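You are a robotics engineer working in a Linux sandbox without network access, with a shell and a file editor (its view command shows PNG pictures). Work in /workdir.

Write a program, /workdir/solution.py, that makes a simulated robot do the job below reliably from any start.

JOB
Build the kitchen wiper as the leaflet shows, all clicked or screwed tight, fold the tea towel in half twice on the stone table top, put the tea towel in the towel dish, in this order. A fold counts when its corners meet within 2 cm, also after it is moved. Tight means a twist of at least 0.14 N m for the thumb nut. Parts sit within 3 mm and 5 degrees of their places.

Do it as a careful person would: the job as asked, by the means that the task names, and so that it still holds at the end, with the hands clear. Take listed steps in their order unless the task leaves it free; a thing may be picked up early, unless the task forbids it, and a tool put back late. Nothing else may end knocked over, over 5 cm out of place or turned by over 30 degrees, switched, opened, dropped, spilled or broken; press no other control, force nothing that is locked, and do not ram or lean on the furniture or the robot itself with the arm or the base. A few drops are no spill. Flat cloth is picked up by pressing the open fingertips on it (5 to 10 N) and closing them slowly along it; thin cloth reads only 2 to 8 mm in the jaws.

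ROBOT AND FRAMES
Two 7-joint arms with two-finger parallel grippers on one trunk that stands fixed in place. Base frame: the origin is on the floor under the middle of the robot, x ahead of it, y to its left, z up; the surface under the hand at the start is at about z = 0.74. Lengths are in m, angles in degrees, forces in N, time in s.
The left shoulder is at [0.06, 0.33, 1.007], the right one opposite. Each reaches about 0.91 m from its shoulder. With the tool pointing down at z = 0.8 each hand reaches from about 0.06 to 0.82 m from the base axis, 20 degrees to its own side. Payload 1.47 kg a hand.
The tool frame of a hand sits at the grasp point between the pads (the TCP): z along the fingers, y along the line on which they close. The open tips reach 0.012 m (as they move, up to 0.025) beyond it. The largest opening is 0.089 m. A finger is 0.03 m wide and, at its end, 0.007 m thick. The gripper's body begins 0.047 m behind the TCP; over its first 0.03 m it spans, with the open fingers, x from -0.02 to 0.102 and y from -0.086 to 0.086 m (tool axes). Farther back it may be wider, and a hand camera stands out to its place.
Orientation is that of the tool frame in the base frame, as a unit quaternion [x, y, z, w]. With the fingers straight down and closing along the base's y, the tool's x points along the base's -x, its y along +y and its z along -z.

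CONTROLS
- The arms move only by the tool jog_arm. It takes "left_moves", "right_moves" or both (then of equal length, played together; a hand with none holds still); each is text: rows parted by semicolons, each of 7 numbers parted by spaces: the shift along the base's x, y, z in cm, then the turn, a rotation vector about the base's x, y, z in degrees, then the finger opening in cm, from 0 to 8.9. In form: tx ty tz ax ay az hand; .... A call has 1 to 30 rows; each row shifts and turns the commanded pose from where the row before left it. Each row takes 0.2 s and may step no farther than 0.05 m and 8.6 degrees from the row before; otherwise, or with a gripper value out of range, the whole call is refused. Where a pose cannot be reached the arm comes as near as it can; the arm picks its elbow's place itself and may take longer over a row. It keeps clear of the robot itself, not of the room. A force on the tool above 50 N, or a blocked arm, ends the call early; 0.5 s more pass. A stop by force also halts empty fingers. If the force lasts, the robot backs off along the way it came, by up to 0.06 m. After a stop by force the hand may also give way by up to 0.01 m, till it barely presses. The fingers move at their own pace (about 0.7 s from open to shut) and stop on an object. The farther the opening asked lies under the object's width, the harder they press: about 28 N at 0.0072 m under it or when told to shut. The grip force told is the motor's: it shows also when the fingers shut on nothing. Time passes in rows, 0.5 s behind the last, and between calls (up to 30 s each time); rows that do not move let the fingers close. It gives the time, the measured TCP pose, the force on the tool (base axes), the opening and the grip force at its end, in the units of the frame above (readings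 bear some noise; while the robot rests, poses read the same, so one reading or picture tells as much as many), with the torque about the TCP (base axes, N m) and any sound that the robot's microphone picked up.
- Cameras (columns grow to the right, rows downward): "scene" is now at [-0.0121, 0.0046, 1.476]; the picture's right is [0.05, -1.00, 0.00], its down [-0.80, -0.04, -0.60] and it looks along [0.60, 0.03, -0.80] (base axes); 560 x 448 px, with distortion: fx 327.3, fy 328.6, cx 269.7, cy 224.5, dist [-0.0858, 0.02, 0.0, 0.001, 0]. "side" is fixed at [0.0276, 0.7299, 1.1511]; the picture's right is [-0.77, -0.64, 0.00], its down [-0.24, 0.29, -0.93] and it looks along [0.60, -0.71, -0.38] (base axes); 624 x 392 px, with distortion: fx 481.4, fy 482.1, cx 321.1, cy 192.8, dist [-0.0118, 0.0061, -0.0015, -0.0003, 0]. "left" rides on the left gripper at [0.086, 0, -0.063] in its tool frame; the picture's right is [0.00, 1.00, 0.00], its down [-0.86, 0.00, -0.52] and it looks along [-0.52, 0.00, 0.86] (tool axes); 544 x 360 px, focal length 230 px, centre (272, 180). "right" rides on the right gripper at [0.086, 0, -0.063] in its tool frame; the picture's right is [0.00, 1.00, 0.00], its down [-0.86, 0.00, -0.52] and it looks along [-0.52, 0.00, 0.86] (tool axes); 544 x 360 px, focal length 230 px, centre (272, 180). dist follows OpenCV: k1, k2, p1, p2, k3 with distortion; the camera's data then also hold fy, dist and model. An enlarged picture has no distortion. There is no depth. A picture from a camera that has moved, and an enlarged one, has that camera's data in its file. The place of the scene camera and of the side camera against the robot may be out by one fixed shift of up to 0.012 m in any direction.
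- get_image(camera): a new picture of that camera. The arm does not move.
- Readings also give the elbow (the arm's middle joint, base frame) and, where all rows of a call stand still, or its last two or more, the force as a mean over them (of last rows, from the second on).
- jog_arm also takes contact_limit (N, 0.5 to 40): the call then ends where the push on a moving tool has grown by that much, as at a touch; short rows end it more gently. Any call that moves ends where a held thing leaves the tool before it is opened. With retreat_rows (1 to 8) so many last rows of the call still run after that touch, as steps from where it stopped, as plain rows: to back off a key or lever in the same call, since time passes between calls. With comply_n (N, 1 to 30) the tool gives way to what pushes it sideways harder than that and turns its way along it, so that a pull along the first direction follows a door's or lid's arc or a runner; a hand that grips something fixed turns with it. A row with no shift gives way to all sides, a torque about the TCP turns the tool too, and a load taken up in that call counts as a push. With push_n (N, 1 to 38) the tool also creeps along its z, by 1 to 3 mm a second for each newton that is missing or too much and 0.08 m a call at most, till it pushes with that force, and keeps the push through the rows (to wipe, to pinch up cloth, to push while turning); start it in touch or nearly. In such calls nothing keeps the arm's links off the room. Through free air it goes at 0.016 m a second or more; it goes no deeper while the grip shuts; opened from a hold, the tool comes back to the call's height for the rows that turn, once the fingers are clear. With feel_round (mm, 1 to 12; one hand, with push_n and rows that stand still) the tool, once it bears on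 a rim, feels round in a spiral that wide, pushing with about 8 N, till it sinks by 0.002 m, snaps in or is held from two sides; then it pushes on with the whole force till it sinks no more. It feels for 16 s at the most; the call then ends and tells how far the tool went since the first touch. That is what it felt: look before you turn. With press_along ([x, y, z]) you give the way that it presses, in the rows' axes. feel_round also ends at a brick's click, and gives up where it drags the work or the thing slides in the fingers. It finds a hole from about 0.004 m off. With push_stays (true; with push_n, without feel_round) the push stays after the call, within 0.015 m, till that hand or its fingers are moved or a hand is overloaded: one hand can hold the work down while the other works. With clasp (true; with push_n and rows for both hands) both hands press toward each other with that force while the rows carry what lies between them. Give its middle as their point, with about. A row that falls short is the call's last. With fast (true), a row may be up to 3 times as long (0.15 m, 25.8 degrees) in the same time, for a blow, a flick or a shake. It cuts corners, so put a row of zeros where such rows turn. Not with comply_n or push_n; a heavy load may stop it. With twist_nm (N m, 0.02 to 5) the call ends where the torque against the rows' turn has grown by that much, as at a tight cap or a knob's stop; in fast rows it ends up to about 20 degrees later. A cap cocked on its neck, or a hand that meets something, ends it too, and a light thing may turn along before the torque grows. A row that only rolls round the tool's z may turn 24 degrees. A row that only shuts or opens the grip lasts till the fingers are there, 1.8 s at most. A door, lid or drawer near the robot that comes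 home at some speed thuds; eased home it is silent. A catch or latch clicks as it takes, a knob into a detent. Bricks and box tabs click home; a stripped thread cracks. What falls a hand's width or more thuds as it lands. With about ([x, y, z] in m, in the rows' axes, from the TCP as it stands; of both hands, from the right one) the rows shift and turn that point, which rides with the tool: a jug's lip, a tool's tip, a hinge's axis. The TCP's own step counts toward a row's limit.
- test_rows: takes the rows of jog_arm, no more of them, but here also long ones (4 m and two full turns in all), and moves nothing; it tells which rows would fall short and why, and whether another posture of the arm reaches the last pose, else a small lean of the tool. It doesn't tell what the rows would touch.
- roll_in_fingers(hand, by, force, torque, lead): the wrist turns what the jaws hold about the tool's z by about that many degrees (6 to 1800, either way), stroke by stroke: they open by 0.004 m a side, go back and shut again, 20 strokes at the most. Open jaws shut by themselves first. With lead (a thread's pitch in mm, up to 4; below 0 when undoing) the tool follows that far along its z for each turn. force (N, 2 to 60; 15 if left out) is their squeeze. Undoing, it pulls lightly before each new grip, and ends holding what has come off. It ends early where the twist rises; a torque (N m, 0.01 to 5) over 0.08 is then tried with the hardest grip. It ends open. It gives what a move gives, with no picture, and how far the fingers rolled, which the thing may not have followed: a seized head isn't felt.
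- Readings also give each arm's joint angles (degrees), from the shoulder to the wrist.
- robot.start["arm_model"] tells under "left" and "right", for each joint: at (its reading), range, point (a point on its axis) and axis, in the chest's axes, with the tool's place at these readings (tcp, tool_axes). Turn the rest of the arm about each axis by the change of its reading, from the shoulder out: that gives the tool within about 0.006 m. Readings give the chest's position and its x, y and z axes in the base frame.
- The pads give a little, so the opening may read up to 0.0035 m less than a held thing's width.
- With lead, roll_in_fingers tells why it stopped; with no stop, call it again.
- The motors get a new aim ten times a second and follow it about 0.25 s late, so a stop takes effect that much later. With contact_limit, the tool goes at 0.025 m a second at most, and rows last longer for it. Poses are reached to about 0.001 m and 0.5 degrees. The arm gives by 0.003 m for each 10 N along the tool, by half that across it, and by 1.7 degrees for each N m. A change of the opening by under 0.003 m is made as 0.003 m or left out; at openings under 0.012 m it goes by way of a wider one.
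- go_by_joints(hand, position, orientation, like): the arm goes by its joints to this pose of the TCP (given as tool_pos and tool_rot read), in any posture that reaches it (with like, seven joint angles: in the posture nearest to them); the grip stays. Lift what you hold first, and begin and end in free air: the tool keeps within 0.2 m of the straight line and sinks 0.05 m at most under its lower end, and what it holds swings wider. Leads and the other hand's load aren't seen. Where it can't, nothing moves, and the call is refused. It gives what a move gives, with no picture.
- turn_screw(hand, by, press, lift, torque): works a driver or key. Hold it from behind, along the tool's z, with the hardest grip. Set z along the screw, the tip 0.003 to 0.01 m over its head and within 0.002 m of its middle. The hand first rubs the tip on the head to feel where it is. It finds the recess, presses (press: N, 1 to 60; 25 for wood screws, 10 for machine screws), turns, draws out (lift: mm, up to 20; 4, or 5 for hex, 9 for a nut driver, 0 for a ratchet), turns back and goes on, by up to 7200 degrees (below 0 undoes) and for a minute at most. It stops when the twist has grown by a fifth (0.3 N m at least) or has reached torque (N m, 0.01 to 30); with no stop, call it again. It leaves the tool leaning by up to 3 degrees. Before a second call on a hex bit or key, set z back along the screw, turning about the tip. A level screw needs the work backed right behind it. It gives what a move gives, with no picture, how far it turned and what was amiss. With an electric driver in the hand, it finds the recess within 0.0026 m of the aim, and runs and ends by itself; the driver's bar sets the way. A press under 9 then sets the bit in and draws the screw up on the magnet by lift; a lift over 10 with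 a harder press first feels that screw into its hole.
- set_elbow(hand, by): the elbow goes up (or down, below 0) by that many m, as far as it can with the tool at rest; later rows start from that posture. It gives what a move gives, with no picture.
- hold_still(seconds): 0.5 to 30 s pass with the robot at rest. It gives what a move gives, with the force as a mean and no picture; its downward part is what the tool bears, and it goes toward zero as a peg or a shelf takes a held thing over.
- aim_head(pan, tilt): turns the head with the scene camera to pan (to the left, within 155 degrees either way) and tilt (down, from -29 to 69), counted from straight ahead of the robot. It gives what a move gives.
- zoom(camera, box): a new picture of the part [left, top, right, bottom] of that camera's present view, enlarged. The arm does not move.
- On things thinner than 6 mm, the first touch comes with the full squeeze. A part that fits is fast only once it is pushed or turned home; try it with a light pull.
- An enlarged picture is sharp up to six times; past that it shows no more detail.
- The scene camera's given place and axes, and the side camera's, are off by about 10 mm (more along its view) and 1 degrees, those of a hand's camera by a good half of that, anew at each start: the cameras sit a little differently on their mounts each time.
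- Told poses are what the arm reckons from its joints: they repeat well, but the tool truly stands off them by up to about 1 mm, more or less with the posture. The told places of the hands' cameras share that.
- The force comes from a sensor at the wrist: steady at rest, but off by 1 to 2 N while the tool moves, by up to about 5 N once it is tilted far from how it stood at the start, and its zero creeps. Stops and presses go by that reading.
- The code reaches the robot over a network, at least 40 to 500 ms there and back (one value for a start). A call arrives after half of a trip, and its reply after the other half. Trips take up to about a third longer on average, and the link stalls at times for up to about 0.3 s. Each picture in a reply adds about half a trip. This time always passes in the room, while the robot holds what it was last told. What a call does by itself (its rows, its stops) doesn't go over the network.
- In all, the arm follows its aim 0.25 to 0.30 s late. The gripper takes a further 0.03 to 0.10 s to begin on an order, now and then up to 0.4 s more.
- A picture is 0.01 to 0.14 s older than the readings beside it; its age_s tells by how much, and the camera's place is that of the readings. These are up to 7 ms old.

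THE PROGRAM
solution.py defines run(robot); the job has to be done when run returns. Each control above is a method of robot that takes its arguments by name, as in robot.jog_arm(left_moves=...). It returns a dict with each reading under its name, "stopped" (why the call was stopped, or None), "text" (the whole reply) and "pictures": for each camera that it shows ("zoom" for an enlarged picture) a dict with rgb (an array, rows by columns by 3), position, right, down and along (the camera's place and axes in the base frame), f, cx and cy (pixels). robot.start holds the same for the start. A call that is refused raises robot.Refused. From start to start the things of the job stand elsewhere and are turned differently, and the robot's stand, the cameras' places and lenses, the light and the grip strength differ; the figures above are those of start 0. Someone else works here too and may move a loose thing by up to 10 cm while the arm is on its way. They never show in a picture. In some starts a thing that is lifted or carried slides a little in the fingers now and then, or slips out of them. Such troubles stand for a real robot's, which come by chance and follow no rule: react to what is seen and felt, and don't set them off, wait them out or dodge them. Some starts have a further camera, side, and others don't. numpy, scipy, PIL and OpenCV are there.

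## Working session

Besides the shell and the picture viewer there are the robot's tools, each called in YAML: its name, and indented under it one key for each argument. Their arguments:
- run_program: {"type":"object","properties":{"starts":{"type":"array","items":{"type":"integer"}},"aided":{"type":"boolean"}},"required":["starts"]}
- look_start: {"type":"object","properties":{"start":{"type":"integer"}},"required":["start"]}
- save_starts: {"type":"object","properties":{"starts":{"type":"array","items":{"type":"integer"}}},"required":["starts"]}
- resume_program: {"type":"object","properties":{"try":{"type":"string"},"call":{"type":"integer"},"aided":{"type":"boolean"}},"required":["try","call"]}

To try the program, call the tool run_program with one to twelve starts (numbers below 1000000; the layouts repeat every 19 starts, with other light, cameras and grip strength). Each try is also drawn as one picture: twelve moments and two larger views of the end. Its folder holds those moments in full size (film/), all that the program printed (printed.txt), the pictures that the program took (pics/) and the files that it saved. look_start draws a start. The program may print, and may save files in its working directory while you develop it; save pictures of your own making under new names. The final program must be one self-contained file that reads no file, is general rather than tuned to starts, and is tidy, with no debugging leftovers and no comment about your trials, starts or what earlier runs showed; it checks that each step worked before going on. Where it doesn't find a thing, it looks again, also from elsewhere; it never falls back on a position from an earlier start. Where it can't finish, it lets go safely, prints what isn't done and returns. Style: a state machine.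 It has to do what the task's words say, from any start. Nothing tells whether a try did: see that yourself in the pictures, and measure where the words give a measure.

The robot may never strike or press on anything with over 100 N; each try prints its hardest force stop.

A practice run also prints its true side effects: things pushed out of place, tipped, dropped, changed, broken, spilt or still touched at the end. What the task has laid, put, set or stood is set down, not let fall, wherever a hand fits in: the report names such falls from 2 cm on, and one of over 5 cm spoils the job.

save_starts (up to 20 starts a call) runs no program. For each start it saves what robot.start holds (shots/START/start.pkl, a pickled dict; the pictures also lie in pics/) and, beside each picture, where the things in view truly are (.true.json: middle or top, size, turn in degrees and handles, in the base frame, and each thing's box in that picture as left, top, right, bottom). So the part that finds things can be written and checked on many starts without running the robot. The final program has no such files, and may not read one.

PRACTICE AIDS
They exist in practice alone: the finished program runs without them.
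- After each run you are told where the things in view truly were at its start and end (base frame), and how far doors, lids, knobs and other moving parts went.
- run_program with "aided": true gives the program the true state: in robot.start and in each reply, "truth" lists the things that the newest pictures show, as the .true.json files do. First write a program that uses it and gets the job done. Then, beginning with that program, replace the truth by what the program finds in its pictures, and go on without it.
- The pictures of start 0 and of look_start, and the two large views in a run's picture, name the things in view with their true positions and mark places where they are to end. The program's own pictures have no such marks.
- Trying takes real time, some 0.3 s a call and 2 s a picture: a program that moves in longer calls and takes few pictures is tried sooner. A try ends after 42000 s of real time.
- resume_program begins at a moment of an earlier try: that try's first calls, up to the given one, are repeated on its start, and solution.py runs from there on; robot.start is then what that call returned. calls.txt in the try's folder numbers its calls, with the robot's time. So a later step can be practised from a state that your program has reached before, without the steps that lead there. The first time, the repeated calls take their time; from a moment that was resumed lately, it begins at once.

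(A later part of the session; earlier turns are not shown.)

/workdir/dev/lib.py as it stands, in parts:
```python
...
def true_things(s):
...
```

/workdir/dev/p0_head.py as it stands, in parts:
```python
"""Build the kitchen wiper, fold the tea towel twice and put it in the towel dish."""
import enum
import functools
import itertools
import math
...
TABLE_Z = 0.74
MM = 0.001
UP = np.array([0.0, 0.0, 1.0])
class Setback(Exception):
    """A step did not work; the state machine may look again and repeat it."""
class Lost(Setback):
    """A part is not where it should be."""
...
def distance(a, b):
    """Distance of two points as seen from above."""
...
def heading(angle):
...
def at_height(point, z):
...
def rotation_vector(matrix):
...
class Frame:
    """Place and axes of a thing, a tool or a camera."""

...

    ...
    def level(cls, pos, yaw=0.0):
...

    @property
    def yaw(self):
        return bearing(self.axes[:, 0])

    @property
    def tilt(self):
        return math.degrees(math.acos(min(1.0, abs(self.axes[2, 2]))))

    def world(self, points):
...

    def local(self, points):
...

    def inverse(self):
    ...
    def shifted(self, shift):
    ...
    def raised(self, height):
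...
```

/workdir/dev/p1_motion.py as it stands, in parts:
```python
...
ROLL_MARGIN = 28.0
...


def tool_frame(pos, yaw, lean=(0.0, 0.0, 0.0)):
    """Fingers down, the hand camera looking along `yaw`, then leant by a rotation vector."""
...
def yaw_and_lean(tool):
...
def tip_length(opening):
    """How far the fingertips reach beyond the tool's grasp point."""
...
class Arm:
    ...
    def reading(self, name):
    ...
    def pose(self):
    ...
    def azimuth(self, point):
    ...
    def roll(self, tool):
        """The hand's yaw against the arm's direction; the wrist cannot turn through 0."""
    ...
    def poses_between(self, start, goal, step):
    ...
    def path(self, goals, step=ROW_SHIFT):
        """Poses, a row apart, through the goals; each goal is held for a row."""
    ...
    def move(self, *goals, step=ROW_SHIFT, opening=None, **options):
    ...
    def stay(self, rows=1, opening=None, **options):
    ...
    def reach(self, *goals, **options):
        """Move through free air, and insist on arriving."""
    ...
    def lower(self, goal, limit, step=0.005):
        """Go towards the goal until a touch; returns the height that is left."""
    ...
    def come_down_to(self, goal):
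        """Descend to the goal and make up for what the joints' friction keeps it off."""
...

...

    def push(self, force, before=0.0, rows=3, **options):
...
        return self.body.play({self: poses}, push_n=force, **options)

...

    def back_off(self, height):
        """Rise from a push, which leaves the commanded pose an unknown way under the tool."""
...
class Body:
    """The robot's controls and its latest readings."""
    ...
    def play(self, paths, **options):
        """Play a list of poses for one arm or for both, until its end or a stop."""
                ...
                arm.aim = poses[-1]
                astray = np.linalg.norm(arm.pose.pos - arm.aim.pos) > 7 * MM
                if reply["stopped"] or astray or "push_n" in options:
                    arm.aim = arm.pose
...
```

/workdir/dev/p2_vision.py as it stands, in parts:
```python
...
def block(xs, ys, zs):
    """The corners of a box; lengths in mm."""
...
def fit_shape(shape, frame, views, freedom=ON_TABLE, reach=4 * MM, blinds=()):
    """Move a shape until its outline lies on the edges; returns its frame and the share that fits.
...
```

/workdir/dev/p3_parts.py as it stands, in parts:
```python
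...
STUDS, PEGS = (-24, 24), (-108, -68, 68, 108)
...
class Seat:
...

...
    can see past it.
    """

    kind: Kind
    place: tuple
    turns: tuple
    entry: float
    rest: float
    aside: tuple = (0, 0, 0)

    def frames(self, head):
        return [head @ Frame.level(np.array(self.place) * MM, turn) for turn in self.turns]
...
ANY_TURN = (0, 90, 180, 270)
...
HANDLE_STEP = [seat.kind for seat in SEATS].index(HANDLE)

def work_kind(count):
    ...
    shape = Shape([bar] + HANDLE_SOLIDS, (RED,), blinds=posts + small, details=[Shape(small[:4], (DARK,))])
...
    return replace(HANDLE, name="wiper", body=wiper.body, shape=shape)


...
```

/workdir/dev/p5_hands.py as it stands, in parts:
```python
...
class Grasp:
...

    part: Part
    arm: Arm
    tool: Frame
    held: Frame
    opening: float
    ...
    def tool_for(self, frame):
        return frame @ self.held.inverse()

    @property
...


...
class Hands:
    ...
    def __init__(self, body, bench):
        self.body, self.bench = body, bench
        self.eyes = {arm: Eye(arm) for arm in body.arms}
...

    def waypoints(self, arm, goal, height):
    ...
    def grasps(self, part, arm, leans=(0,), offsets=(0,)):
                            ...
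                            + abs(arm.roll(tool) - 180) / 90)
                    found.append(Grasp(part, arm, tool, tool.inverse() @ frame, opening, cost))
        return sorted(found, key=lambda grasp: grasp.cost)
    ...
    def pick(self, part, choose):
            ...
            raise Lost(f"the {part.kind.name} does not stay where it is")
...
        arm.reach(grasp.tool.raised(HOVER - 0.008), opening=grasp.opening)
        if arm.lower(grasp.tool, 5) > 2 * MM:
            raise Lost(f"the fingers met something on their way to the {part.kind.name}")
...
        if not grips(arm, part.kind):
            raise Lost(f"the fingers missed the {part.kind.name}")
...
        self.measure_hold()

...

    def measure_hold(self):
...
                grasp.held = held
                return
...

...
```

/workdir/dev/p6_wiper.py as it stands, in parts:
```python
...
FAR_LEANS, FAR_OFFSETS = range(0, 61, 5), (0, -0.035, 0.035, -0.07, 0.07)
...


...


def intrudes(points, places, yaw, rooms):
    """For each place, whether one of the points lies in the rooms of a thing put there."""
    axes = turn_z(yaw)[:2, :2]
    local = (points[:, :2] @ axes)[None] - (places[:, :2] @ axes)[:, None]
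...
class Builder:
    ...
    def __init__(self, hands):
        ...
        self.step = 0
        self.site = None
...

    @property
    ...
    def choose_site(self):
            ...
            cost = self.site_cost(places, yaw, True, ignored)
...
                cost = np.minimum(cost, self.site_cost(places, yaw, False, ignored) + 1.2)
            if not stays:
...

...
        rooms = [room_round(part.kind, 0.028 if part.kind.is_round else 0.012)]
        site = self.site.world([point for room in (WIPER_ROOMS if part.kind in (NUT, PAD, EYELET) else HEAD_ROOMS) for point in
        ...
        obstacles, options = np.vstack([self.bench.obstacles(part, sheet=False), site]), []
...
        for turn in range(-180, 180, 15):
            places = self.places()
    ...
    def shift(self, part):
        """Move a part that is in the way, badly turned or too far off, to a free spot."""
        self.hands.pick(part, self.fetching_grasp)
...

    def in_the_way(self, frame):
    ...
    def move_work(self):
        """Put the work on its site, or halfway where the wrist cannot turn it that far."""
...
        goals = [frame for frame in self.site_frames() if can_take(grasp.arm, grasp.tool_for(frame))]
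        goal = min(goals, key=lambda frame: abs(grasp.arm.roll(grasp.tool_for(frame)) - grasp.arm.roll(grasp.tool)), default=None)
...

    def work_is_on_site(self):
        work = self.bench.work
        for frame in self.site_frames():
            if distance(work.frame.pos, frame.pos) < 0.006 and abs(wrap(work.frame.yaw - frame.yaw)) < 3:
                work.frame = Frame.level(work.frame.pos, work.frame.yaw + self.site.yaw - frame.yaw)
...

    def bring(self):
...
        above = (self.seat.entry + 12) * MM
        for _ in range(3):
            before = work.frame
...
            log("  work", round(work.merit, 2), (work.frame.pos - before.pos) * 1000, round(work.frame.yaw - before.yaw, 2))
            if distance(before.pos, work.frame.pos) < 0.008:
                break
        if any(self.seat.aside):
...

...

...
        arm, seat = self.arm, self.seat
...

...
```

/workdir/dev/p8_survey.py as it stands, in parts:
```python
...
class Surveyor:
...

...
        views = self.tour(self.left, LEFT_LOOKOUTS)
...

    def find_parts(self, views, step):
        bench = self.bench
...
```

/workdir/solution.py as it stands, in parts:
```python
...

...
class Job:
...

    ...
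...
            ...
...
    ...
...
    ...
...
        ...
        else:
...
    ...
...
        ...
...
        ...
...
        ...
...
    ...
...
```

```bash
cd /workdir
cd dev; python3 - <<'E'
s=open('p1_motion.py').read()
s=s.replace("arm.aim.pos) > 4 * MM\n                if reply","arm.aim.pos) > 7 * MM\n                if reply")
s=s.replace('''    def push(self, force, before=0.0, rows=3, **options):
        """Push along the fingers. The arm stretches outwards under a load, so it is drawn in."""
        inwards = -STRETCH * (force - before) * heading(self.azimuth(self.aim.pos))
        poses = [self.aim.shifted(inwards * row / rows) for row in range(1, rows + 1)]
        return self.body.play({self: poses}, push_n=force, **options)
''','''    def drawn_in(self, force):
        """The shift that makes up for how the arm stretches outwards when it pushes down."""
        return -STRETCH * force * heading(self.azimuth(self.aim.pos))

    def push(self, force, before=0.0, rows=3, **options):
        """Raise the push along the fingers to this force."""
        poses = [self.aim.shifted(self.drawn_in(force - before) * row / rows) for row in range(1, rows + 1)]
        return self.body.play({self: poses}, push_n=force, **options)

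    def spin(self, angle, rate=23.0, **options):
        """Roll about the fingers, clockwise as seen from above, by `rate` degrees a row."""
        turns = np.linspace(0, angle, math.ceil(abs(angle) / rate) + 1)[1:] if angle else [0.0]
        return self.body.play({self: [self.aim @ Frame.level([0, 0, 0], turn) for turn in turns]}, **options)
''')
s=s.replace('''STRETCH = 0.00012
''','''GIVE, STRETCH = 0.00047, 0.00012  # m for each N of a push: along the fingers, and outwards
''')
s=s.replace('''    @property
    def force(self):''','''    @property
    def holds_something(self):
        return self.reading("finger_force") > 4 and self.width > MM

    @property
    def force(self):''')
open('p1_motion.py','w').write(s)

s=open('p3_parts.py').read()
a=s.index('    `entry` is the height'); c=s.index('    def frames(self, head)')
s=s[:a]+'''    `entry` is the height over that place at which the part first meets its pegs, and `rest` the
    greatest height at which it is on them. `aside` is where to hold it so that the hand camera
    can see past it.
    """

    kind: Kind
    place: tuple
    turns: tuple
    entry: float
    rest: float
    aside: tuple = (0, 0, 0)

'''+s[c:]
a=s.index('SEATS = ['); c=s.index('HANDLE_STEP =')
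s=s[:a]+'''SEATS = [Seat(STRIP, (0, 0, 7), (0,), 27, 3, (0, -48, 0)),
         Seat(BAR, (0, 0, 11), (0, 180), 23, 8, (0, -48, 0)),
         *(Seat(BUTTON, (x, 0, 19), (90, 270), 7, 3.5) for x in (-68, 68, -108, 108)),
         Seat(HANDLE, (0, 0, 0), (0,), 15, 3, (0, -110, 25)),
         *(Seat(NUT, (x, 0, 24), ANY_TURN, 10, 8) for x in STUDS),
         *(Seat(PAD, (0, y, 24), (90, 270), 5, 3) for y in PAD_PEGS),
         Seat(EYELET, (0, EYE, 7), ANY_TURN, 9, 5)]
'''+s[c:]
s=s.replace('''    return replace(HANDLE, name="wiper", body=wiper.body, shape=shape)
''','''    if count == HANDLE_STEP + 1:
        return replace(wiper, shape=shape, height=20, long_axis=90, grip_floor=26, reversible=False)
    return replace(HANDLE, name="wiper", body=wiper.body, shape=shape)
''')
open('p3_parts.py','w').write(s)

s=open('p5_hands.py').read()
s=s.replace('''        self.eyes = {arm: Eye(arm) for arm in body.arms}
''','''        self.eyes = {arm: Eye(arm) for arm in body.arms}
        self.load = None
''')
s=s.replace('''    arm: Arm
    tool: Frame
    held: Frame''','''    part: Part
    arm: Arm
    tool: Frame
    held: Frame''')
s=s.replace("Grasp(arm, tool,","Grasp(part, arm, tool,")
s=s.replace('''        return frame @ self.held.inverse()
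''','''        return frame @ self.held.inverse()

    @property
    def frame(self):
        """Where the held part is now."""
        return self.arm.pose @ self.held
''')
a=s.index('        arm, width = grasp.arm, part.kind.grip_width * MM')
s=s[:a]+'''        arm = grasp.arm
        arm.reach(grasp.tool.raised(HOVER - 0.008), opening=grasp.opening)
        if arm.lower(grasp.tool, 5) > 2 * MM:
            raise Lost(f"the fingers met something on their way to the {part.kind.name}")
        arm.stay(opening=max(0.0, part.kind.grip_width * MM - SQUEEZE))
        if not grips(arm, part.kind):
            raise Lost(f"the fingers missed the {part.kind.name}")
        x, _, z = arm.pose.local((grasp.tool @ grasp.held).pos)
        grasp.held = Frame(np.array([x, grasp.held.pos[1], z]), grasp.held.axes)
        self.load = grasp
        self.move_load(arm.poses_between(arm.aim, arm.aim.raised(0.008), 0.005))
        self.measure_hold()

    def move_load(self, poses):
        grasp = self.load
        stopped = self.body.play({grasp.arm: poses})["stopped"]
        if not grips(grasp.arm, grasp.part.kind):
            grasp.part.frame = Frame.level(at_height(grasp.frame.pos, TABLE_Z), grasp.frame.yaw)
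            raise Lost(f"the {grasp.part.kind.name} slipped out of the fingers")
        if stopped or np.linalg.norm(grasp.arm.pose.pos - poses[-1].pos) > 0.006:
            raise Setback(f"the {grasp.part.kind.name} did not get where it was carried")

    def measure_hold(self):
        """Measure how the held part sits between the fingers; it may have slid."""
        grasp = self.load
        shape = grasp.part.kind.shape
        view = self.eyes[grasp.arm].look(grasp.frame.world(shape.points), 0.008)
        for slack in (1, 3):
            freedom = slack * np.array([2, 2, 0.7, 1, 1, 1])
            frame, merit = fit_shape(shape, grasp.frame, [view], freedom, (2 + slack) * MM)
            held = grasp.arm.pose.inverse() @ frame
            log("  hold", grasp.part.kind.name, round(merit, 2), (held.pos - grasp.held.pos) * 1000, rotation_vector(held.axes @ grasp.held.axes.T))
            draw(view, [(shape, frame)], f"hold{self.body.count}.png")
            if merit > 0.7:
                grasp.held = held
                return
        raise Setback(f"the {grasp.part.kind.name} does not sit well in the fingers")

    def carry(self, frame):
        """Carry the held part to this frame, only just above whatever lies under its way."""
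        grasp = self.load
        arm, kind, goal = grasp.arm, grasp.part.kind, grasp.tool_for(frame)
        obstacles = self.bench.obstacles(grasp.part, sheet=False)
        tree = spatial.cKDTree(obstacles[:, :2])
        fingertips = block((-15, 15), (-kind.grip_width / 2 - 8, kind.grip_width / 2 + 8), (24,))
        load = np.vstack([grasp.held.world(kind.tops[::7]), fingertips])
        floor = arm.aim.pos[2] - ((arm.aim @ grasp.held).pos[2] - TABLE_Z)
        poses = [arm.aim] + arm.path(self.waypoints(arm, goal, 0.0), 0.02)
        tops = [obstacles[list(set().union(*tree.query_ball_point(pose.world(load)[:, :2], 0.014))), 2]
                .max(initial=TABLE_Z) for pose in poses]
        heights = floor + ndimage.maximum_filter1d(tops, 3) - TABLE_Z + 0.008
        poses = [Frame(at_height(pose.pos, z), pose.axes) for pose, z in zip(poses, heights)]
        poses = [arm.aim, poses[0], *poses, poses[-1], goal]
        self.move_load([row for a, b in zip(poses, poses[1:]) for row in arm.poses_between(a, b, 0.03)])

    def let_go(self):
        grasp, self.load = self.load, None
        grasp.arm.stay(opening=max(grasp.part.kind.grip_width * MM + JAW_PLAY / 2, 0.013))

    def put_down(self, frame):
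        """Set the held part down on the table."""
        grasp = self.load
        self.carry(frame.raised(0.01))
        grasp.arm.lower(grasp.tool_for(frame).raised(-0.5 * MM), 4)
        grasp.part.frame = frame
        self.let_go()
        grasp.arm.reach(grasp.arm.aim.raised(HOVER))

    def get_clear(self, arm):
        """Set down whatever is caught in the fingers, and rise from the table."""
        if arm.holds_something:
            arm.lower(Frame(at_height(arm.aim.pos, TABLE_Z + tip_length(arm.width)), arm.aim.axes), 4)
            arm.stay(opening=max(arm.width + JAW_PLAY / 2, 0.013))
        if arm.pose.pos[2] < TRAVEL_Z:
            arm.back_off(TRAVEL_Z - arm.pose.pos[2])
'''
open('p5_hands.py','w').write(s)

s=open('p6_wiper.py').read()
s=s.replace("        self.site = None\n        self.part = self.grasp = self.seated = None\n","        self.site = None\n        self.failed_fits = 0\n")
s=s.replace("            if self.step == 0:\n                cost = np.minimum","            if self.step < HANDLE_STEP:\n                cost = np.minimum")
s=s.replace('''        grasp = self.hands.pick(part, self.fetching_grasp)
        self.hands.put_down(part, grasp, self.free_spot(part, grasp))
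''','''        self.hands.pick(part, self.fetching_grasp)
        self.hands.put_down(self.free_spot(self.hands.load))
''')
s=s.replace('''    def free_spot(self, part, grasp):
        """A place near the part, off the building site, where the left hand can grip it well."""
''','''    def free_spot(self, grasp):
        """A place near the held part, off the building site, where the left hand can grip it well."""
        part = grasp.part
''')
s=s.replace("        start = (grasp.tool @ grasp.held).yaw\n","        start = grasp.frame.yaw\n")
s=s.replace('''        work = self.bench.work
        grasp = self.hands.pick(work, self.fetching_grasp)
''','''        self.hands.pick(self.bench.work, self.fetching_grasp)
        grasp = self.hands.load
''')
s=s.replace("self.hands.put_down(work, grasp, goal or self.free_spot(work, grasp))","self.hands.put_down(goal or self.free_spot(grasp))")
a=s.index('    def take(self):')
s=s[:a]+'''    def bring(self):
        """Measure the work from beside the held part; returns the part's frame on its seat."""
        hands, work, grasp = self.hands, self.bench.work, self.hands.load
        above = (self.seat.entry + 12) * MM
        for _ in range(3):
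            before = work.frame
            hands.carry(self.seat_frame(grasp).raised(above).shifted(before.axes @ self.seat.aside * MM))
            hands.look_at(self.arm, work, Part(grasp.part.kind, grasp.frame).solids)
            log("  work", round(work.merit, 2), (work.frame.pos - before.pos) * 1000, round(work.frame.yaw - before.yaw, 2))
            if distance(before.pos, work.frame.pos) < 0.008:
                break
        if any(self.seat.aside):
            hands.carry(self.seat_frame(grasp).raised(above))
        hands.measure_hold()
        return self.seat_frame(grasp)

    def seat_frame(self, grasp):
        frames = self.seat_frames(grasp, 0.0)
        if not frames:
            raise Setback(f"the hand cannot bring the {grasp.part.kind.name} to its place")
        return frames[0]

    def insert(self, frame):
        """Lower the held part onto its pegs; returns whether it went on."""
        arm, seat = self.arm, self.seat
        seated = self.hands.load.tool_for(frame)
        self.hands.move_load(arm.path([seated.raised((seat.entry + 10) * MM)]))
        arm.come_down_to(seated.raised((seat.entry + 3) * MM))
        log("  off", (arm.pose.pos - seated.pos) * 1000, rotation_vector(arm.pose.axes @ seated.axes.T))
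        arm.lower(Frame(at_height(arm.aim.pos, seated.pos[2] - MM), arm.aim.axes), 5, 0.002)
        log("  left", (arm.pose.pos - seated.pos) * 1000)
        if seat.kind in SNAP_KINDS or arm.pose.pos[2] - seated.pos[2] > seat.rest * MM:
            self.snapped = snaps(arm.push(10))
            log("  pushed", (arm.pose.pos - seated.pos) * 1000)
        if not grips(arm, seat.kind):
            raise Lost(f"the {seat.kind.name} slipped out of the fingers")
        return arm.pose.pos[2] - seated.pos[2] < seat.rest * MM

    def over_top(self, height):
        """The pose with shut fingertips this high over the top of the seated part."""
        top = self.bench.work.frame.pos[2] + (self.seat.place[2] + self.seat.kind.height) * MM
        return tool_frame(at_height(self.arm.aim.pos, top + tip_length(0.0) + height), yaw_and_lean(self.arm.aim)[0])

    def feel_top(self):
        """Touch the part's top with shut fingers; returns how much too high it stands."""
        arm = self.arm
        arm.reach(self.over_top(0.014))
        arm.stay(opening=0.0)
        excess = arm.lower(self.over_top(-0.003), 4, 0.003) - 0.003
        log("  top", excess * 1000)
        return excess

    def press_home(self):
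        """Press on the part's top, harder and harder, until it snaps in."""
        self.feel_top()
        for before, force in zip((0, *PRESSES), PRESSES):
            self.snapped = snaps(self.arm.push(force, before))
            if self.snapped:
                break
        log("  pressed", force, self.snapped, (self.arm.pose.pos[2] - self.over_top(0).pos[2]) * 1000)
        self.arm.back_off(0.03)

    def stroke(self, angle, rate, twist):
        """Turn the gripped nut, pressing so that the work cannot turn along; returns whether it stuck."""
        arm = self.arm
        arm.stay(opening=0.0)
        if not grips(arm, NUT):
            raise Lost("the thumb nut is not between the fingers")
        unloaded = arm.aim.pos
        arm.move(arm.aim.shifted(arm.drawn_in(HOLD_DOWN) - GIVE * HOLD_DOWN * UP))
        stopped = arm.spin(min(angle, arm.roll(arm.aim) - STROKE_END), rate, twist_nm=twist)["stopped"]
        arm.move(Frame(unloaded, arm.aim.axes))
        arm.stay(opening=NUT.grip_width * MM + 0.009)
        return "torque" in (stopped or "")

    def screw_down(self):
        """Run the nut down its stud in long strokes, then tighten it slowly."""
        arm, place = self.arm, self.seat.frames(self.bench.work.frame)[0].pos
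        grip = place + (tip_length(NUT.grip_width * MM) + GIVE * HOLD_DOWN + 0.002) * UP
        self.hands.load, seated = None, False
        for _ in range(16):
            if seated and self.stroke(50, 2, TIGHT):
                return
            if not seated:
                seated = self.stroke(360, 23, SNUG)
            arm.move(tool_frame(grip, yaw_and_lean(arm.aim)[0]))
            arm.spin(min(0.0, arm.roll(arm.aim) - (STROKE_END + 60 if seated else 360 - STROKE_END)))
        raise Setback("the thumb nut does not get tight")

    def is_seated(self):
        """Look whether the part of this step sits in its place on the work."""
        work, kind = self.bench.work, self.seat.kind
        work.kind = WORK_KINDS[self.step + 1]
        try:
            self.hands.look_at(self.arm, work)
        finally:
            work.kind = WORK_KINDS[self.step]
        if not kind.is_round:
            return True
        place = self.seat.frames(work.frame)[0]
        view = self.hands.eyes[self.arm].look(place.world(kind.shape.points), 0.01)
        frame, merit = fit_shape(kind.shape, place, [view], (3, 3, 0.5, 0, 0, 0), 3 * MM)
        log("  seated", round(merit, 2), (frame.pos - place.pos) * 1000)
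        draw(view, [(kind.shape, frame)], f"done{self.step:02d}.png")
        return merit > 0.6 and distance(frame.pos, place.pos) < 3 * MM
'''
s=s.replace('''

def intrudes(''','''SNAP_KINDS, PRESSES = (BUTTON, PAD, EYELET), (14, 22, 30, 38)
HOLD_DOWN, SNUG, TIGHT = 11.0, 0.08, 0.21
STROKE_END = ROLL_MARGIN + 10


def snaps(reply):
    return bool(re.search("heard:.*(snap|click)", reply["text"]))


def intrudes(''',1)
s=s.replace("        self.failed_fits = 0\n","        self.snapped = False\n")
open('p6_wiper.py','w').write(s)

s=open('p8_survey.py').read()
s=s.replace('''    def find_parts(self, views, step):''','''    def look_again(self, step):
        """Find the work and the parts that are left anew; the right hand looks too if one is missing."""
        views = self.tour(self.left, LEFT_LOOKOUTS)
        self.find_parts(views, step)
        if len(self.bench.parts) < len(SEATS) - step:
            self.find_parts(views + self.tour(self.right, RIGHT_LOOKOUTS), step)

    def find_parts(self, views, step):''')
open('p8_survey.py','w').write(s)
s=open('p0_head.py').read()
s=s.replace("import functools\n","import enum\nimport functools\n")
open('p0_head.py','w').write(s)
E
cat > p9_job.py <<'E'


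# ---------------------------------------------------------------- the state machine

State = enum.Enum("State", "SURVEY PLAN SHIFT_PART MOVE_WORK TAKE_PART FIT_PART PRESS_PART SCREW_PART CHECK_PART "
                           "RECOVER DONE GIVE_UP")
MAX_SETBACKS = 6


class Job:
    """Each state is the method of its name; it returns the next state or raises a Setback."""

    def __init__(self, robot):
        self.body, self.bench = Body(robot), Bench()
        self.hands = Hands(self.body, self.bench)
        self.surveyor, self.builder = Surveyor(self.hands), Builder(self.hands)
        self.state = State.SURVEY
        self.surveyed = False
        self.part = None
        self.setbacks = 0

    def run(self):
        while self.state not in (State.DONE, State.GIVE_UP):
            try:
                self.state = getattr(self, self.state.name.lower())()
            except Setback as setback:
                print(f"Setback in {self.state.name}: {setback}.")
                self.setbacks += 1
                self.state = State.RECOVER if self.setbacks <= MAX_SETBACKS else State.GIVE_UP
        print(self.state.name)

    def survey(self):
        self.surveyor.first_look()
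        self.surveyed = True
        return State.PLAN

    def plan(self):
        """Choose what to do next for the current step of the leaflet."""
        builder, bench = self.builder, self.bench
        if builder.step == len(SEATS):
            return State.DONE
        if builder.site is None:
            builder.choose_site()
        on_site = builder.work_is_on_site()
        wanted = builder.next_part()
        blocking = [part for part in builder.in_the_way(builder.site)
                    if not (part is wanted and (on_site or part.kind is HANDLE))]
        if blocking:
            self.part = blocking[0]
            return State.SHIFT_PART
        if not on_site:
            return State.MOVE_WORK
        self.part = wanted
        return State.TAKE_PART if builder.fitting_grasps(wanted) else State.SHIFT_PART

    def shift_part(self):
        self.builder.shift(self.part)
        return State.PLAN

    def move_work(self):
        self.builder.move_work()
        return State.PLAN

    def take_part(self):
        self.hands.pick(self.part, self.builder.fitting_grasp)
        return State.FIT_PART

    def fit_part(self):
        builder, arm = self.builder, self.builder.arm
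        for _ in range(3):
            if builder.insert(builder.bring()):
                break
            arm.back_off(0.02)
        else:
            raise Setback(f"the {self.part.kind.name} does not go on")
        if self.part.kind is NUT:
            return State.SCREW_PART
        self.hands.let_go()
        arm.back_off(0.03)
        return State.PRESS_PART if self.part.kind in SNAP_KINDS and not builder.snapped else State.CHECK_PART

    def press_part(self):
        self.builder.press_home()
        if not self.builder.snapped:
            raise Setback(f"the {self.part.kind.name} did not snap in")
        return State.CHECK_PART

    def screw_part(self):
        builder = self.builder
        builder.screw_down()
        builder.arm.back_off(0.025)
        excess = builder.feel_top()
        builder.arm.back_off(0.03)
        if abs(excess) > 2 * MM:
            raise Setback("the thumb nut is stuck above its seat")
        return State.CHECK_PART

    def check_part(self):
        builder, bench = self.builder, self.bench
        if not builder.is_seated():
            raise Lost(f"the {self.part.kind.name} is not in its place")
        bench.parts.remove(self.part)
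        builder.step += 1
        bench.work.kind = WORK_KINDS[builder.step]
        moved = distance(bench.work.frame.pos, builder.site.pos) > 0.02
        builder.site = None if moved or builder.step == HANDLE_STEP else bench.work.frame
        self.setbacks = 0
        return State.PLAN

    def recover(self):
        """Empty the hands safely and look at everything again."""
        hands = self.hands
        if hands.load and grips(hands.load.arm, hands.load.part.kind):
            hands.put_down(self.builder.free_spot(hands.load))
        hands.load = None
        for arm in self.body.arms:
            hands.get_clear(arm)
        if not self.surveyed:
            return State.SURVEY
        self.surveyor.look_again(self.builder.step)
        self.builder.site = None
        return State.PLAN


def run(robot):
    Job(robot).run()
E
cat > xj.py <<'E'
import traceback
def _wrap(name):
    f=getattr(Job,name)
    def g(self):
        if name in CKS and hasattr(self.body,'count'): save(self,self.body,name)
        log('STATE',name,self.builder.step,self.part.kind.name if self.part and name not in('plan','recover') else '')
        try: r=f(self)
        except Setback as e:
            log('SETBACK',e); raise
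        if name in('survey','recover'): report(self.body,self.bench)
        return r
    setattr(Job,name,g)
CKS=('plan','recover','spread_towel','fold_towel','stow_towel','set_wiper_aside')
for _s in State:
    if hasattr(Job,_s.name.lower()): _wrap(_s.name.lower())
def run(robot):
    job=load(CK,robot) if CK else Job(robot)
    job.run()
E
./mk.sh xdev.py xj.py; cat > lg.sh <<'E'
#!/bin/bash
# lg.sh run-prefix : key lines
cd /workdir; for R in runs/$1*; do echo "== $R"; grep -E "${P:-^(SETBACK|site|survey|close|right|  pressed)|force|left the}" $R/log.txt | cut -c1-${W:-170}; tail -${T:-1} $R/printed.txt | cut -c1-200; done
E
```

```text
(no output)
```

run_program:
  starts: [16,2,3,8]
  aided: true

```text
start 16: the program ran to its end; ended at 746 s after 427 calls; force stops 0; side effects: wiper handle is still touched; picture: runs/021_start16/film.png
truly, at the start (base frame, m): wiper head middle [0.45, 0.135, 0.757], turned -90.0 degrees; rubber strip middle [0.38, 0.081, 0.746], turned -83.0 degrees; clamp bar middle [0.63, 0.113, 0.744], turned -94.0 degrees; wiper handle middle [0.503, 0.353, 0.754], turned -90.0 degrees; black button middle [0.355, 0.54, 0.745], turned -107.0 degrees; black button middle [0.357, 0.403, 0.745], turned 57.0 degrees; black button middle [0.556, 0.456, 0.745], turned 22.0 degrees; black button middle [0.388, 0.476, 0.745], turned 69.0 degrees; thumb nut middle [0.349, 0.28, 0.746], turned 142.0 degrees; thumb nut middle [0.514, 0.075, 0.746], turned 85.0 degrees; grip pad middle [0.621, -0.039, 0.745], turned 74.0 degrees; grip pad middle [0.562, 0.107, 0.745], turned 92.0 degrees; hanging eyelet middle [0.559, 0.222, 0.749], turned 80.0 degrees; tea towel middle [0.545, -0.135, 0.755], its own corners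 [[0.497, -0.034, 0.741], [0.465, -0.105, 0.741], [0.609, -0.286, 0.741], [0.666, -0.107, 0.741]], 41% lying open; stone table top top [0.64, 0.0, 0.74], turned -90.0 degrees; towel dish top [0.495, -0.45, 0.744], turned -111.0 degrees
truly, at the end (base frame, m): wiper head middle [0.441, 0.13, 0.757], turned -75.0 degrees; rubber strip middle [0.438, 0.13, 0.753], turned -75.0 degrees; clamp bar middle [0.442, 0.131, 0.755], turned -75.0 degrees; wiper handle middle [0.425, 0.125, 0.803], turned -75.0 degrees; black button middle [0.47, 0.026, 0.765], turned -172.0 degrees; black button middle [0.423, 0.196, 0.765], turned 22.0 degrees; black button middle [0.459, 0.065, 0.765], turned -18.0 degrees; black button middle [0.412, 0.234, 0.765], turned 36.0 degrees; thumb nut middle [0.349, 0.28, 0.746], turned 142.0 degrees; thumb nut middle [0.514, 0.075, 0.746], turned 85.0 degrees; grip pad middle [0.621, -0.039, 0.745], turned 74.0 degrees; grip pad middle [0.562, 0.107, 0.745], turned 92.0 degrees; hanging eyelet middle [0.559, 0.222, 0.749], turned 80.0 degrees; tea towel middle [0.545, -0.135, 0.755], its own corners [[0.497, -0.034, 0.741], [0.465, -0.105, 0.741], [0.609, -0.286, 0.741], [0.666, -0.107, 0.741]], 41% lying open; stone table top top [0.64, 0.0, 0.74], turned -90.0 degrees; towel dish top [0.495, -0.45, 0.744], turned -111.0 degrees
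Setback in FIT_PART: the wiper is no longer where it was.
Setback in FIT_PART: the wiper is no longer where it was.
Setback in FIT_PART: the wiper is no longer where it was.
Setback in FIT_PART: the wiper is no longer where it was.
Setback in FIT_PART: the wiper is no longer where it was.
Setback in FIT_PART: the wiper is no longer where it was.
Setback in FIT_PART: the wiper is no longer where it was.
GIVE_UP

start 2: the program ran to its end; ended at 357 s after 200 calls; force stops 0; side effects: wiper head is still touched; picture: runs/021_start2/film.png
truly, at the start (base frame, m): wiper head middle [0.484, 0.056, 0.757], turned 83.0 degrees; rubber strip middle [0.411, 0.1, 0.746], turned -90.0 degrees; clamp bar middle [0.644, 0.097, 0.744], turned 95.0 degrees; wiper handle middle [0.502, 0.311, 0.754], turned -68.0 degrees; black button middle [0.343, 0.094, 0.745], turned 74.0 degrees; black button middle [0.417, 0.409, 0.745], turned -90.0 degrees; black button middle [0.667, 0.332, 0.745], turned 48.0 degrees; black button middle [0.608, 0.424, 0.745], turned 166.0 degrees; thumb nut middle [0.6, 0.47, 0.746], turned -180.0 degrees; thumb nut middle [0.352, 0.207, 0.746], turned -111.0 degrees; grip pad middle [0.655, 0.256, 0.745], turned -149.0 degrees; grip pad middle [0.577, 0.009, 0.745], turned 168.0 degrees; hanging eyelet middle [0.563, 0.517, 0.749], turned -21.0 degrees; tea towel middle [0.595, -0.185, 0.755], its own corners [[0.547, -0.084, 0.741], [0.515, -0.155, 0.741], [0.659, -0.336, 0.741], [0.716, -0.157, 0.741]], 41% lying open; stone table top top [0.69, -0.05, 0.74], turned -90.0 degrees; towel dish top [0.607, -0.492, 0.744], turned -104.0 degrees
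truly, at the end (base frame, m): wiper head middle [0.484, 0.055, 0.765], turned 83.0 degrees; rubber strip middle [0.48, 0.056, 0.761], turned -97.0 degrees; clamp bar middle [0.729, 0.101, 0.744], turned 94.0 degrees; wiper handle middle [0.502, 0.311, 0.754], turned -68.0 degrees; black button middle [0.343, 0.094, 0.745], turned 74.0 degrees; black button middle [0.417, 0.409, 0.745], turned -90.0 degrees; black button middle [0.667, 0.332, 0.745], turned 48.0 degrees; black button middle [0.608, 0.424, 0.745], turned 166.0 degrees; thumb nut middle [0.6, 0.47, 0.746], turned -180.0 degrees; thumb nut middle [0.352, 0.207, 0.746], turned -111.0 degrees; grip pad middle [0.655, 0.256, 0.745], turned -149.0 degrees; grip pad middle [0.577, 0.009, 0.745], turned 168.0 degrees; hanging eyelet middle [0.563, 0.517, 0.749], turned -21.0 degrees; tea towel middle [0.595, -0.185, 0.755], its own corners [[0.547, -0.084, 0.741], [0.515, -0.155, 0.741], [0.659, -0.336, 0.741], [0.716, -0.157, 0.741]], 41% lying open; stone table top top [0.69, -0.05, 0.74], turned -90.0 degrees; towel dish top [0.607, -0.492, 0.744], turned -104.0 degrees
Setback in TAKE_PART: the fingers missed the clamp bar.
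Setback in MOVE_WORK: the wiper is no longer where it was.
Setback in MOVE_WORK: the wiper is no longer where it was.
Setback in MOVE_WORK: the wiper is no longer where it was.
Setback in MOVE_WORK: the wiper is no longer where it was.
Setback in MOVE_WORK: the wiper is no longer where it was.
Setback in MOVE_WORK: the wiper does not sit well in the fingers.
GIVE_UP

start 3: the program ran to its end; ended at 1023 s after 609 calls; force stops 0; side effects: wiper nut1 is still touched; picture: runs/021_start3/film.png
truly, at the start (base frame, m): wiper head middle [0.421, 0.115, 0.757], turned -90.0 degrees; rubber strip middle [0.361, 0.15, 0.746], turned -90.0 degrees; clamp bar middle [0.574, 0.152, 0.744], turned -82.0 degrees; wiper handle middle [0.456, 0.377, 0.754], turned -86.0 degrees; black button middle [0.368, 0.477, 0.745], turned 75.0 degrees; black button middle [0.509, 0.242, 0.745], turned -174.0 degrees; black button middle [0.687, 0.379, 0.745], turned 129.0 degrees; black button middle [0.308, 0.106, 0.745], turned 1.0 degrees; thumb nut middle [0.638, 0.428, 0.746], turned 131.0 degrees; thumb nut middle [0.637, 0.216, 0.746], turned -91.0 degrees; grip pad middle [0.708, 0.172, 0.745], turned 66.0 degrees; grip pad middle [0.476, 0.072, 0.745], turned 89.0 degrees; hanging eyelet middle [0.56, 0.54, 0.749], turned -153.0 degrees; tea towel middle [0.55, -0.116, 0.755], its own corners [[0.525, -0.025, 0.741], [0.486, -0.098, 0.741], [0.62, -0.236, 0.741], [0.649, -0.071, 0.741]], 37% lying open; stone table top top [0.64, 0.0, 0.74], turned -90.0 degrees; towel dish top [0.527, -0.444, 0.744], turned -98.0 degrees
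truly, at the end (base frame, m): wiper head middle [0.415, 0.098, 0.757], turned -79.0 degrees; rubber strip middle [0.411, 0.097, 0.753], turned -79.0 degrees; clamp bar middle [0.414, 0.097, 0.755], turned -79.0 degrees; wiper handle middle [0.506, 0.115, 0.755], turned -79.0 degrees; black button middle [0.394, 0.204, 0.765], turned 45.0 degrees; black button middle [0.428, 0.031, 0.765], turned 177.0 degrees; black button middle [0.435, -0.008, 0.765], turned 99.0 degrees; black button middle [0.402, 0.164, 0.765], turned 32.0 degrees; thumb nut middle [0.41, 0.12, 0.802], turned -102.0 degrees; thumb nut middle [0.41, 0.121, 0.77], turned -88.0 degrees; grip pad middle [0.708, 0.172, 0.745], turned 66.0 degrees; grip pad middle [0.581, 0.023, 0.745], turned 74.0 degrees; hanging eyelet middle [0.56, 0.54, 0.749], turned -153.0 degrees; tea towel middle [0.55, -0.116, 0.755], its own corners [[0.525, -0.025, 0.741], [0.486, -0.098, 0.741], [0.62, -0.236, 0.741], [0.649, -0.071, 0.741]], 37% lying open; stone table top top [0.64, 0.0, 0.74], turned -90.0 degrees; towel dish top [0.527, -0.444, 0.744], turned -98.0 degrees
Setback in CHECK_PART: the wiper is no longer where it was.
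Setback in FIT_PART: the thumb nut does not sit well in the fingers.
Setback in FIT_PART: the thumb nut does not sit well in the fingers.
Setback in FIT_PART: the thumb nut does not sit well in the fingers.
Setback in FIT_PART: the wiper is no longer where it was.
Setback in FIT_PART: the thumb nut does not sit well in the fingers.
Setback in FIT_PART: the thumb nut does not go on.
GIVE_UP

start 8: the program ran to its end; ended at 318 s after 183 calls; force stops 5, the hardest at 65 N; side effects: wiper bar is still touched; wiper button1 is still touched; wiper button4 is still touched; picture: runs/021_start8/film.png
truly, at the start (base frame, m): wiper head middle [0.48, 0.143, 0.757], turned -89.0 degrees; rubber strip middle [0.402, 0.177, 0.746], turned -92.0 degrees; clamp bar middle [0.687, 0.152, 0.744], turned 92.0 degrees; wiper handle middle [0.51, 0.399, 0.754], turned -84.0 degrees; black button middle [0.683, 0.49, 0.745], turned -168.0 degrees; black button middle [0.574, 0.176, 0.745], turned 87.0 degrees; black button middle [0.567, 0.588, 0.745], turned -33.0 degrees; black button middle [0.737, 0.389, 0.745], turned 56.0 degrees; thumb nut middle [0.63, 0.481, 0.746], turned 169.0 degrees; thumb nut middle [0.779, 0.116, 0.746], turned -171.0 degrees; grip pad middle [0.738, 0.433, 0.745], turned 96.0 degrees; grip pad middle [0.613, 0.042, 0.745], turned -41.0 degrees; hanging eyelet middle [0.687, 0.37, 0.749], turned -77.0 degrees; tea towel middle [0.595, -0.085, 0.755], its own corners [[0.547, 0.016, 0.741], [0.515, -0.055, 0.741], [0.659, -0.236, 0.741], [0.716, -0.057, 0.741]], 41% lying open; stone table top top [0.69, 0.05, 0.74], turned -90.0 degrees; towel dish top [0.633, -0.375, 0.744], turned -99.0 degrees
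truly, at the end (base frame, m): wiper head middle [0.563, 0.267, 0.758], turned -82.0 degrees; rubber strip middle [0.56, 0.267, 0.753], turned -82.0 degrees; clamp bar middle [0.563, 0.266, 0.755], turned 98.0 degrees; wiper handle middle [0.511, 0.403, 0.754], turned -84.0 degrees; black button middle [0.564, 0.199, 0.775], turned 153.0 degrees; black button middle [0.553, 0.334, 0.765], turned 95.0 degrees; black button middle [0.567, 0.588, 0.745], turned -33.0 degrees; black button middle [0.572, 0.2, 0.765], turned 4.0 degrees; thumb nut middle [0.63, 0.481, 0.746], turned 169.0 degrees; thumb nut middle [0.779, 0.116, 0.746], turned -171.0 degrees; grip pad middle [0.738, 0.433, 0.745], turned 96.0 degrees; grip pad middle [0.613, 0.042, 0.745], turned -41.0 degrees; hanging eyelet middle [0.687, 0.37, 0.749], turned -77.0 degrees; tea towel middle [0.595, -0.085, 0.755], its own corners [[0.547, 0.016, 0.741], [0.515, -0.055, 0.741], [0.659, -0.236, 0.741], [0.716, -0.057, 0.741]], 41% lying open; stone table top top [0.69, 0.05, 0.74], turned -90.0 degrees; towel dish top [0.633, -0.375, 0.744], turned -99.0 degrees
Setback in PRESS_PART: the black button did not snap in.
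Setback in FIT_PART: the left hand did not get where it was sent.
Setback in RECOVER: the black button did not get where it was carried.
Setback in RECOVER: the black button did not get where it was carried.
Setback in RECOVER: the black button did not get where it was carried.
Setback in RECOVER: the black button did not get where it was carried.
Setback in RECOVER: the black button did not get where it was carried.
GIVE_UP
```

```bash
cd /workdir; for s in 16 2 3 8; do echo "=== $s"; grep -nE "^(SETBACK|site|STATE (shift|move|recover))" runs/021_start$s/log.txt | head -12 | cut -c1-150; done; grep -v zoom runs/021_start16/log.txt | grep -B14 -A3 -m1 SETBACK | cut -c1-200; python3 - <<'E'
import sys; sys.path.insert(0,'/workdir/dev')
from lib import *
for s in range(19):
    print(s,[(t['name'][-4:],t['yaw']) for t in sorted(true_things(s),key=lambda t:t['name']) if t['name'] in('wiper head','rubber strip','clamp bar','wiper handle')])
E
```

```text
=== 16
59:site 1.07 [0.455 0.13  0.74 ] -75 from [0.4489 0.1341 0.74  ] 90
60:STATE move_work 0 
305:site 1.01 [0.44 0.13 0.74] -75 from [0.4524 0.1268 0.74  ] -76
306:STATE move_work 6 black button
336:SETBACK the wiper is no longer where it was
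338:STATE recover 6 
370:site 0.0 [0.4414 0.1298 0.74  ] -75 from [0.4414 0.1298 0.74  ] -75
386:SETBACK the wiper is no longer where it was
388:STATE recover 6 
420:site 0.0 [0.4411 0.1298 0.74  ] -75 from [0.4411 0.1298 0.74  ] -75
436:SETBACK the wiper is no longer where it was
438:STATE recover 6 
=== 2
59:site 1.2 [0.4836 0.0549 0.74  ] -97 from [0.4836 0.0549 0.74  ] -97
95:SETBACK the fingers missed the clamp bar
97:STATE recover 1 
129:site 1.11 [0.415 0.1   0.74 ] -90 from [0.4837 0.0547 0.74  ] -97
130:STATE move_work 1 clamp bar
136:SETBACK the wiper is no longer where it was
138:STATE recover 1 
170:site 1.11 [0.415 0.1   0.74 ] -90 from [0.4836 0.055  0.74  ] -97
171:STATE move_work 1 clamp bar
177:SETBACK the wiper is no longer where it was
179:STATE recover 1 
211:site 1.11 [0.415 0.1   0.74 ] -90 from [0.4838 0.0548 0.74  ] -97
=== 3
59:site 1.01 [0.4211 0.1149 0.74  ] -90 from [0.4211 0.1149 0.74  ] 90
288:site 1.01 [0.4208 0.1151 0.74  ] -90 from [0.4208 0.1151 0.74  ] -90
289:STATE shift_part 6 grip pad
434:SETBACK the wiper is no longer where it was
436:STATE recover 7 
475:site 0.0 [0.4238 0.1149 0.74  ] -83 from [0.4238 0.1149 0.74  ] -83
493:SETBACK the thumb nut does not sit well in the fingers
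495:STATE recover 7 
538:site 0.0 [0.4243 0.1152 0.74  ] -82 from [0.4243 0.1152 0.74  ] -82
556:SETBACK the thumb nut does not sit well in the fingers
558:STATE recover 7 
601:site 0.0 [0.4242 0.1148 0.74  ] -83 from [0.4242 0.1148 0.74  ] -83
=== 8
59:site 0.27 [0.4794 0.1431 0.74  ] -89 from [0.4794 0.1431 0.74  ] -89
187:SETBACK the black button did not snap in
189:STATE recover 3 
232:site 0.28 [0.4805 0.1417 0.74  ] -88 from [0.4805 0.1417 0.74  ] -88
267:SETBACK the left hand did not get where it was sent
269:STATE recover 3 
271:SETBACK the black button did not get where it was carried
273:STATE recover 3 
275:SETBACK the black button did not get where it was carried
277:STATE recover 3 
279:SETBACK the black button did not get where it was carried
281:STATE recover 3 
209 t340.0 jog_ l 3 {'contact_limit': 4} [0.4399 0.1295 0.7831] y-165.5 l0.6 F [-0.5 -0.3 -0.8] Tz -0.01 g 0.0537 27.4 stopped in row 3 (left hand): TOUCH
210 t341.3 jog_ l 1  [0.44   0.1296 0.7831] y-165.5 l0.6 F [-0.4 -0.2  0.1] Tz 0.02 g 0.0603 0.0 
211 t342.6 jog_ l 2  [0.4395 0.1294 0.8282] y-165.4 l0.5 F [-0.5  0.2  0. ] Tz 0.02 g 0.0603 0.0 
CHECKPOINT 211 plan
STATE plan 6 
STATE take_part 6 wiper handle
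212 t345.1 jog_ l 8  [0.5294 0.352  0.8135] y180.0 l0.3 F [-0.3  0.2  0.2] Tz 0.03 g 0.0477 0.0 
214 t346.5 jog_ l 1  [0.5288 0.3517 0.8055] y180.0 l0.3 F [-0.5  0.1  0.1] Tz 0.02 g 0.0477 0.0 
215 t348.9 jog_ l 8 {'contact_limit': 5} [0.5291 0.3517 0.7682] y180.0 l0.3 F [-0.1  0.1  0.4] Tz 0.03 g 0.0477 0.0 
216 t350.9 jog_ l 1  [0.5287 0.3525 0.7688] y179.9 l0.1 F [-1.1  0.1  3.6] Tz 0.03 g 0.0339 27.2 
217 t352.1 jog_ l 2  [0.5291 0.3524 0.7758] y179.9 l0.2 F [-0.4  0.1 -0.4] Tz 0.02 g 0.0339 27.6 
  hold wiper handle 0.93 [ 0.5751 -0.2543 -0.6584] [-0.0323 -0.1105  0.0987]
STATE fit_part 6 wiper handle
219 t357.1 jog_ l 19  [0.4484 0.1316 0.8205] y-165.1 l0.4 F [-0.4  0.  -0.4] Tz 0.02 g 0.0339 27.1 
SETBACK the wiper is no longer where it was
CHECKPOINT 223 recover
STATE recover 6 
224 t364.3 jog_ l 19  [0.5539 0.363  0.7785] y-135.2 l0.3 F [-0.5  0.2 -0.4] Tz 0.02 g 0.0339 27.3 
0 [(' bar', -87.0), ('trip', -94.0), ('ndle', -90.0), ('head', -94.0)]
1 [(' bar', 93.0), ('trip', -91.0), ('ndle', -90.0), ('head', -89.0)]
2 [(' bar', 95.0), ('trip', -90.0), ('ndle', -68.0), ('head', 83.0)]
3 [(' bar', -82.0), ('trip', -90.0), ('ndle', -86.0), ('head', -90.0)]
4 [(' bar', 83.0), ('trip', -89.0), ('ndle', -79.0), ('head', -83.0)]
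5 [(' bar', -81.0), ('trip', -75.0), ('ndle', -88.0), ('head', -94.0)]
6 [(' bar', 89.0), ('trip', -90.0), ('ndle', -92.0), ('head', 94.0)]
7 [(' bar', 82.0), ('trip', -87.0), ('ndle', -71.0), ('head', -94.0)]
8 [(' bar', 92.0), ('trip', -92.0), ('ndle', -84.0), ('head', -89.0)]
9 [(' bar', 22.0), ('trip', -90.0), ('ndle', 19.0), ('head', -93.0)]
10 [(' bar', -108.0), ('trip', -89.0), ('ndle', -90.0), ('head', -86.0)]
11 [(' bar', -65.0), ('trip', -101.0), ('ndle', -101.0), ('head', -92.0)]
12 [(' bar', -97.0), ('trip', -87.0), ('ndle', -87.0), ('head', -91.0)]
13 [(' bar', -168.0), ('trip', -91.0), ('ndle', -83.0), ('head', -95.0)]
14 [(' bar', -90.0), ('trip', 105.0), ('ndle', -81.0), ('head', -88.0)]
15 [(' bar', -86.0), ('trip', -99.0), ('ndle', -81.0), ('head', 99.0)]
16 [(' bar', -94.0), ('trip', -83.0), ('ndle', -90.0), ('head', -90.0)]
17 [(' bar', -114.0), ('trip', -89.0), ('ndle', -82.0), ('head', -95.0)]
18 [(' bar', -95.0), ('trip', -98.0), ('ndle', 83.0), ('head', -94.0)]
```

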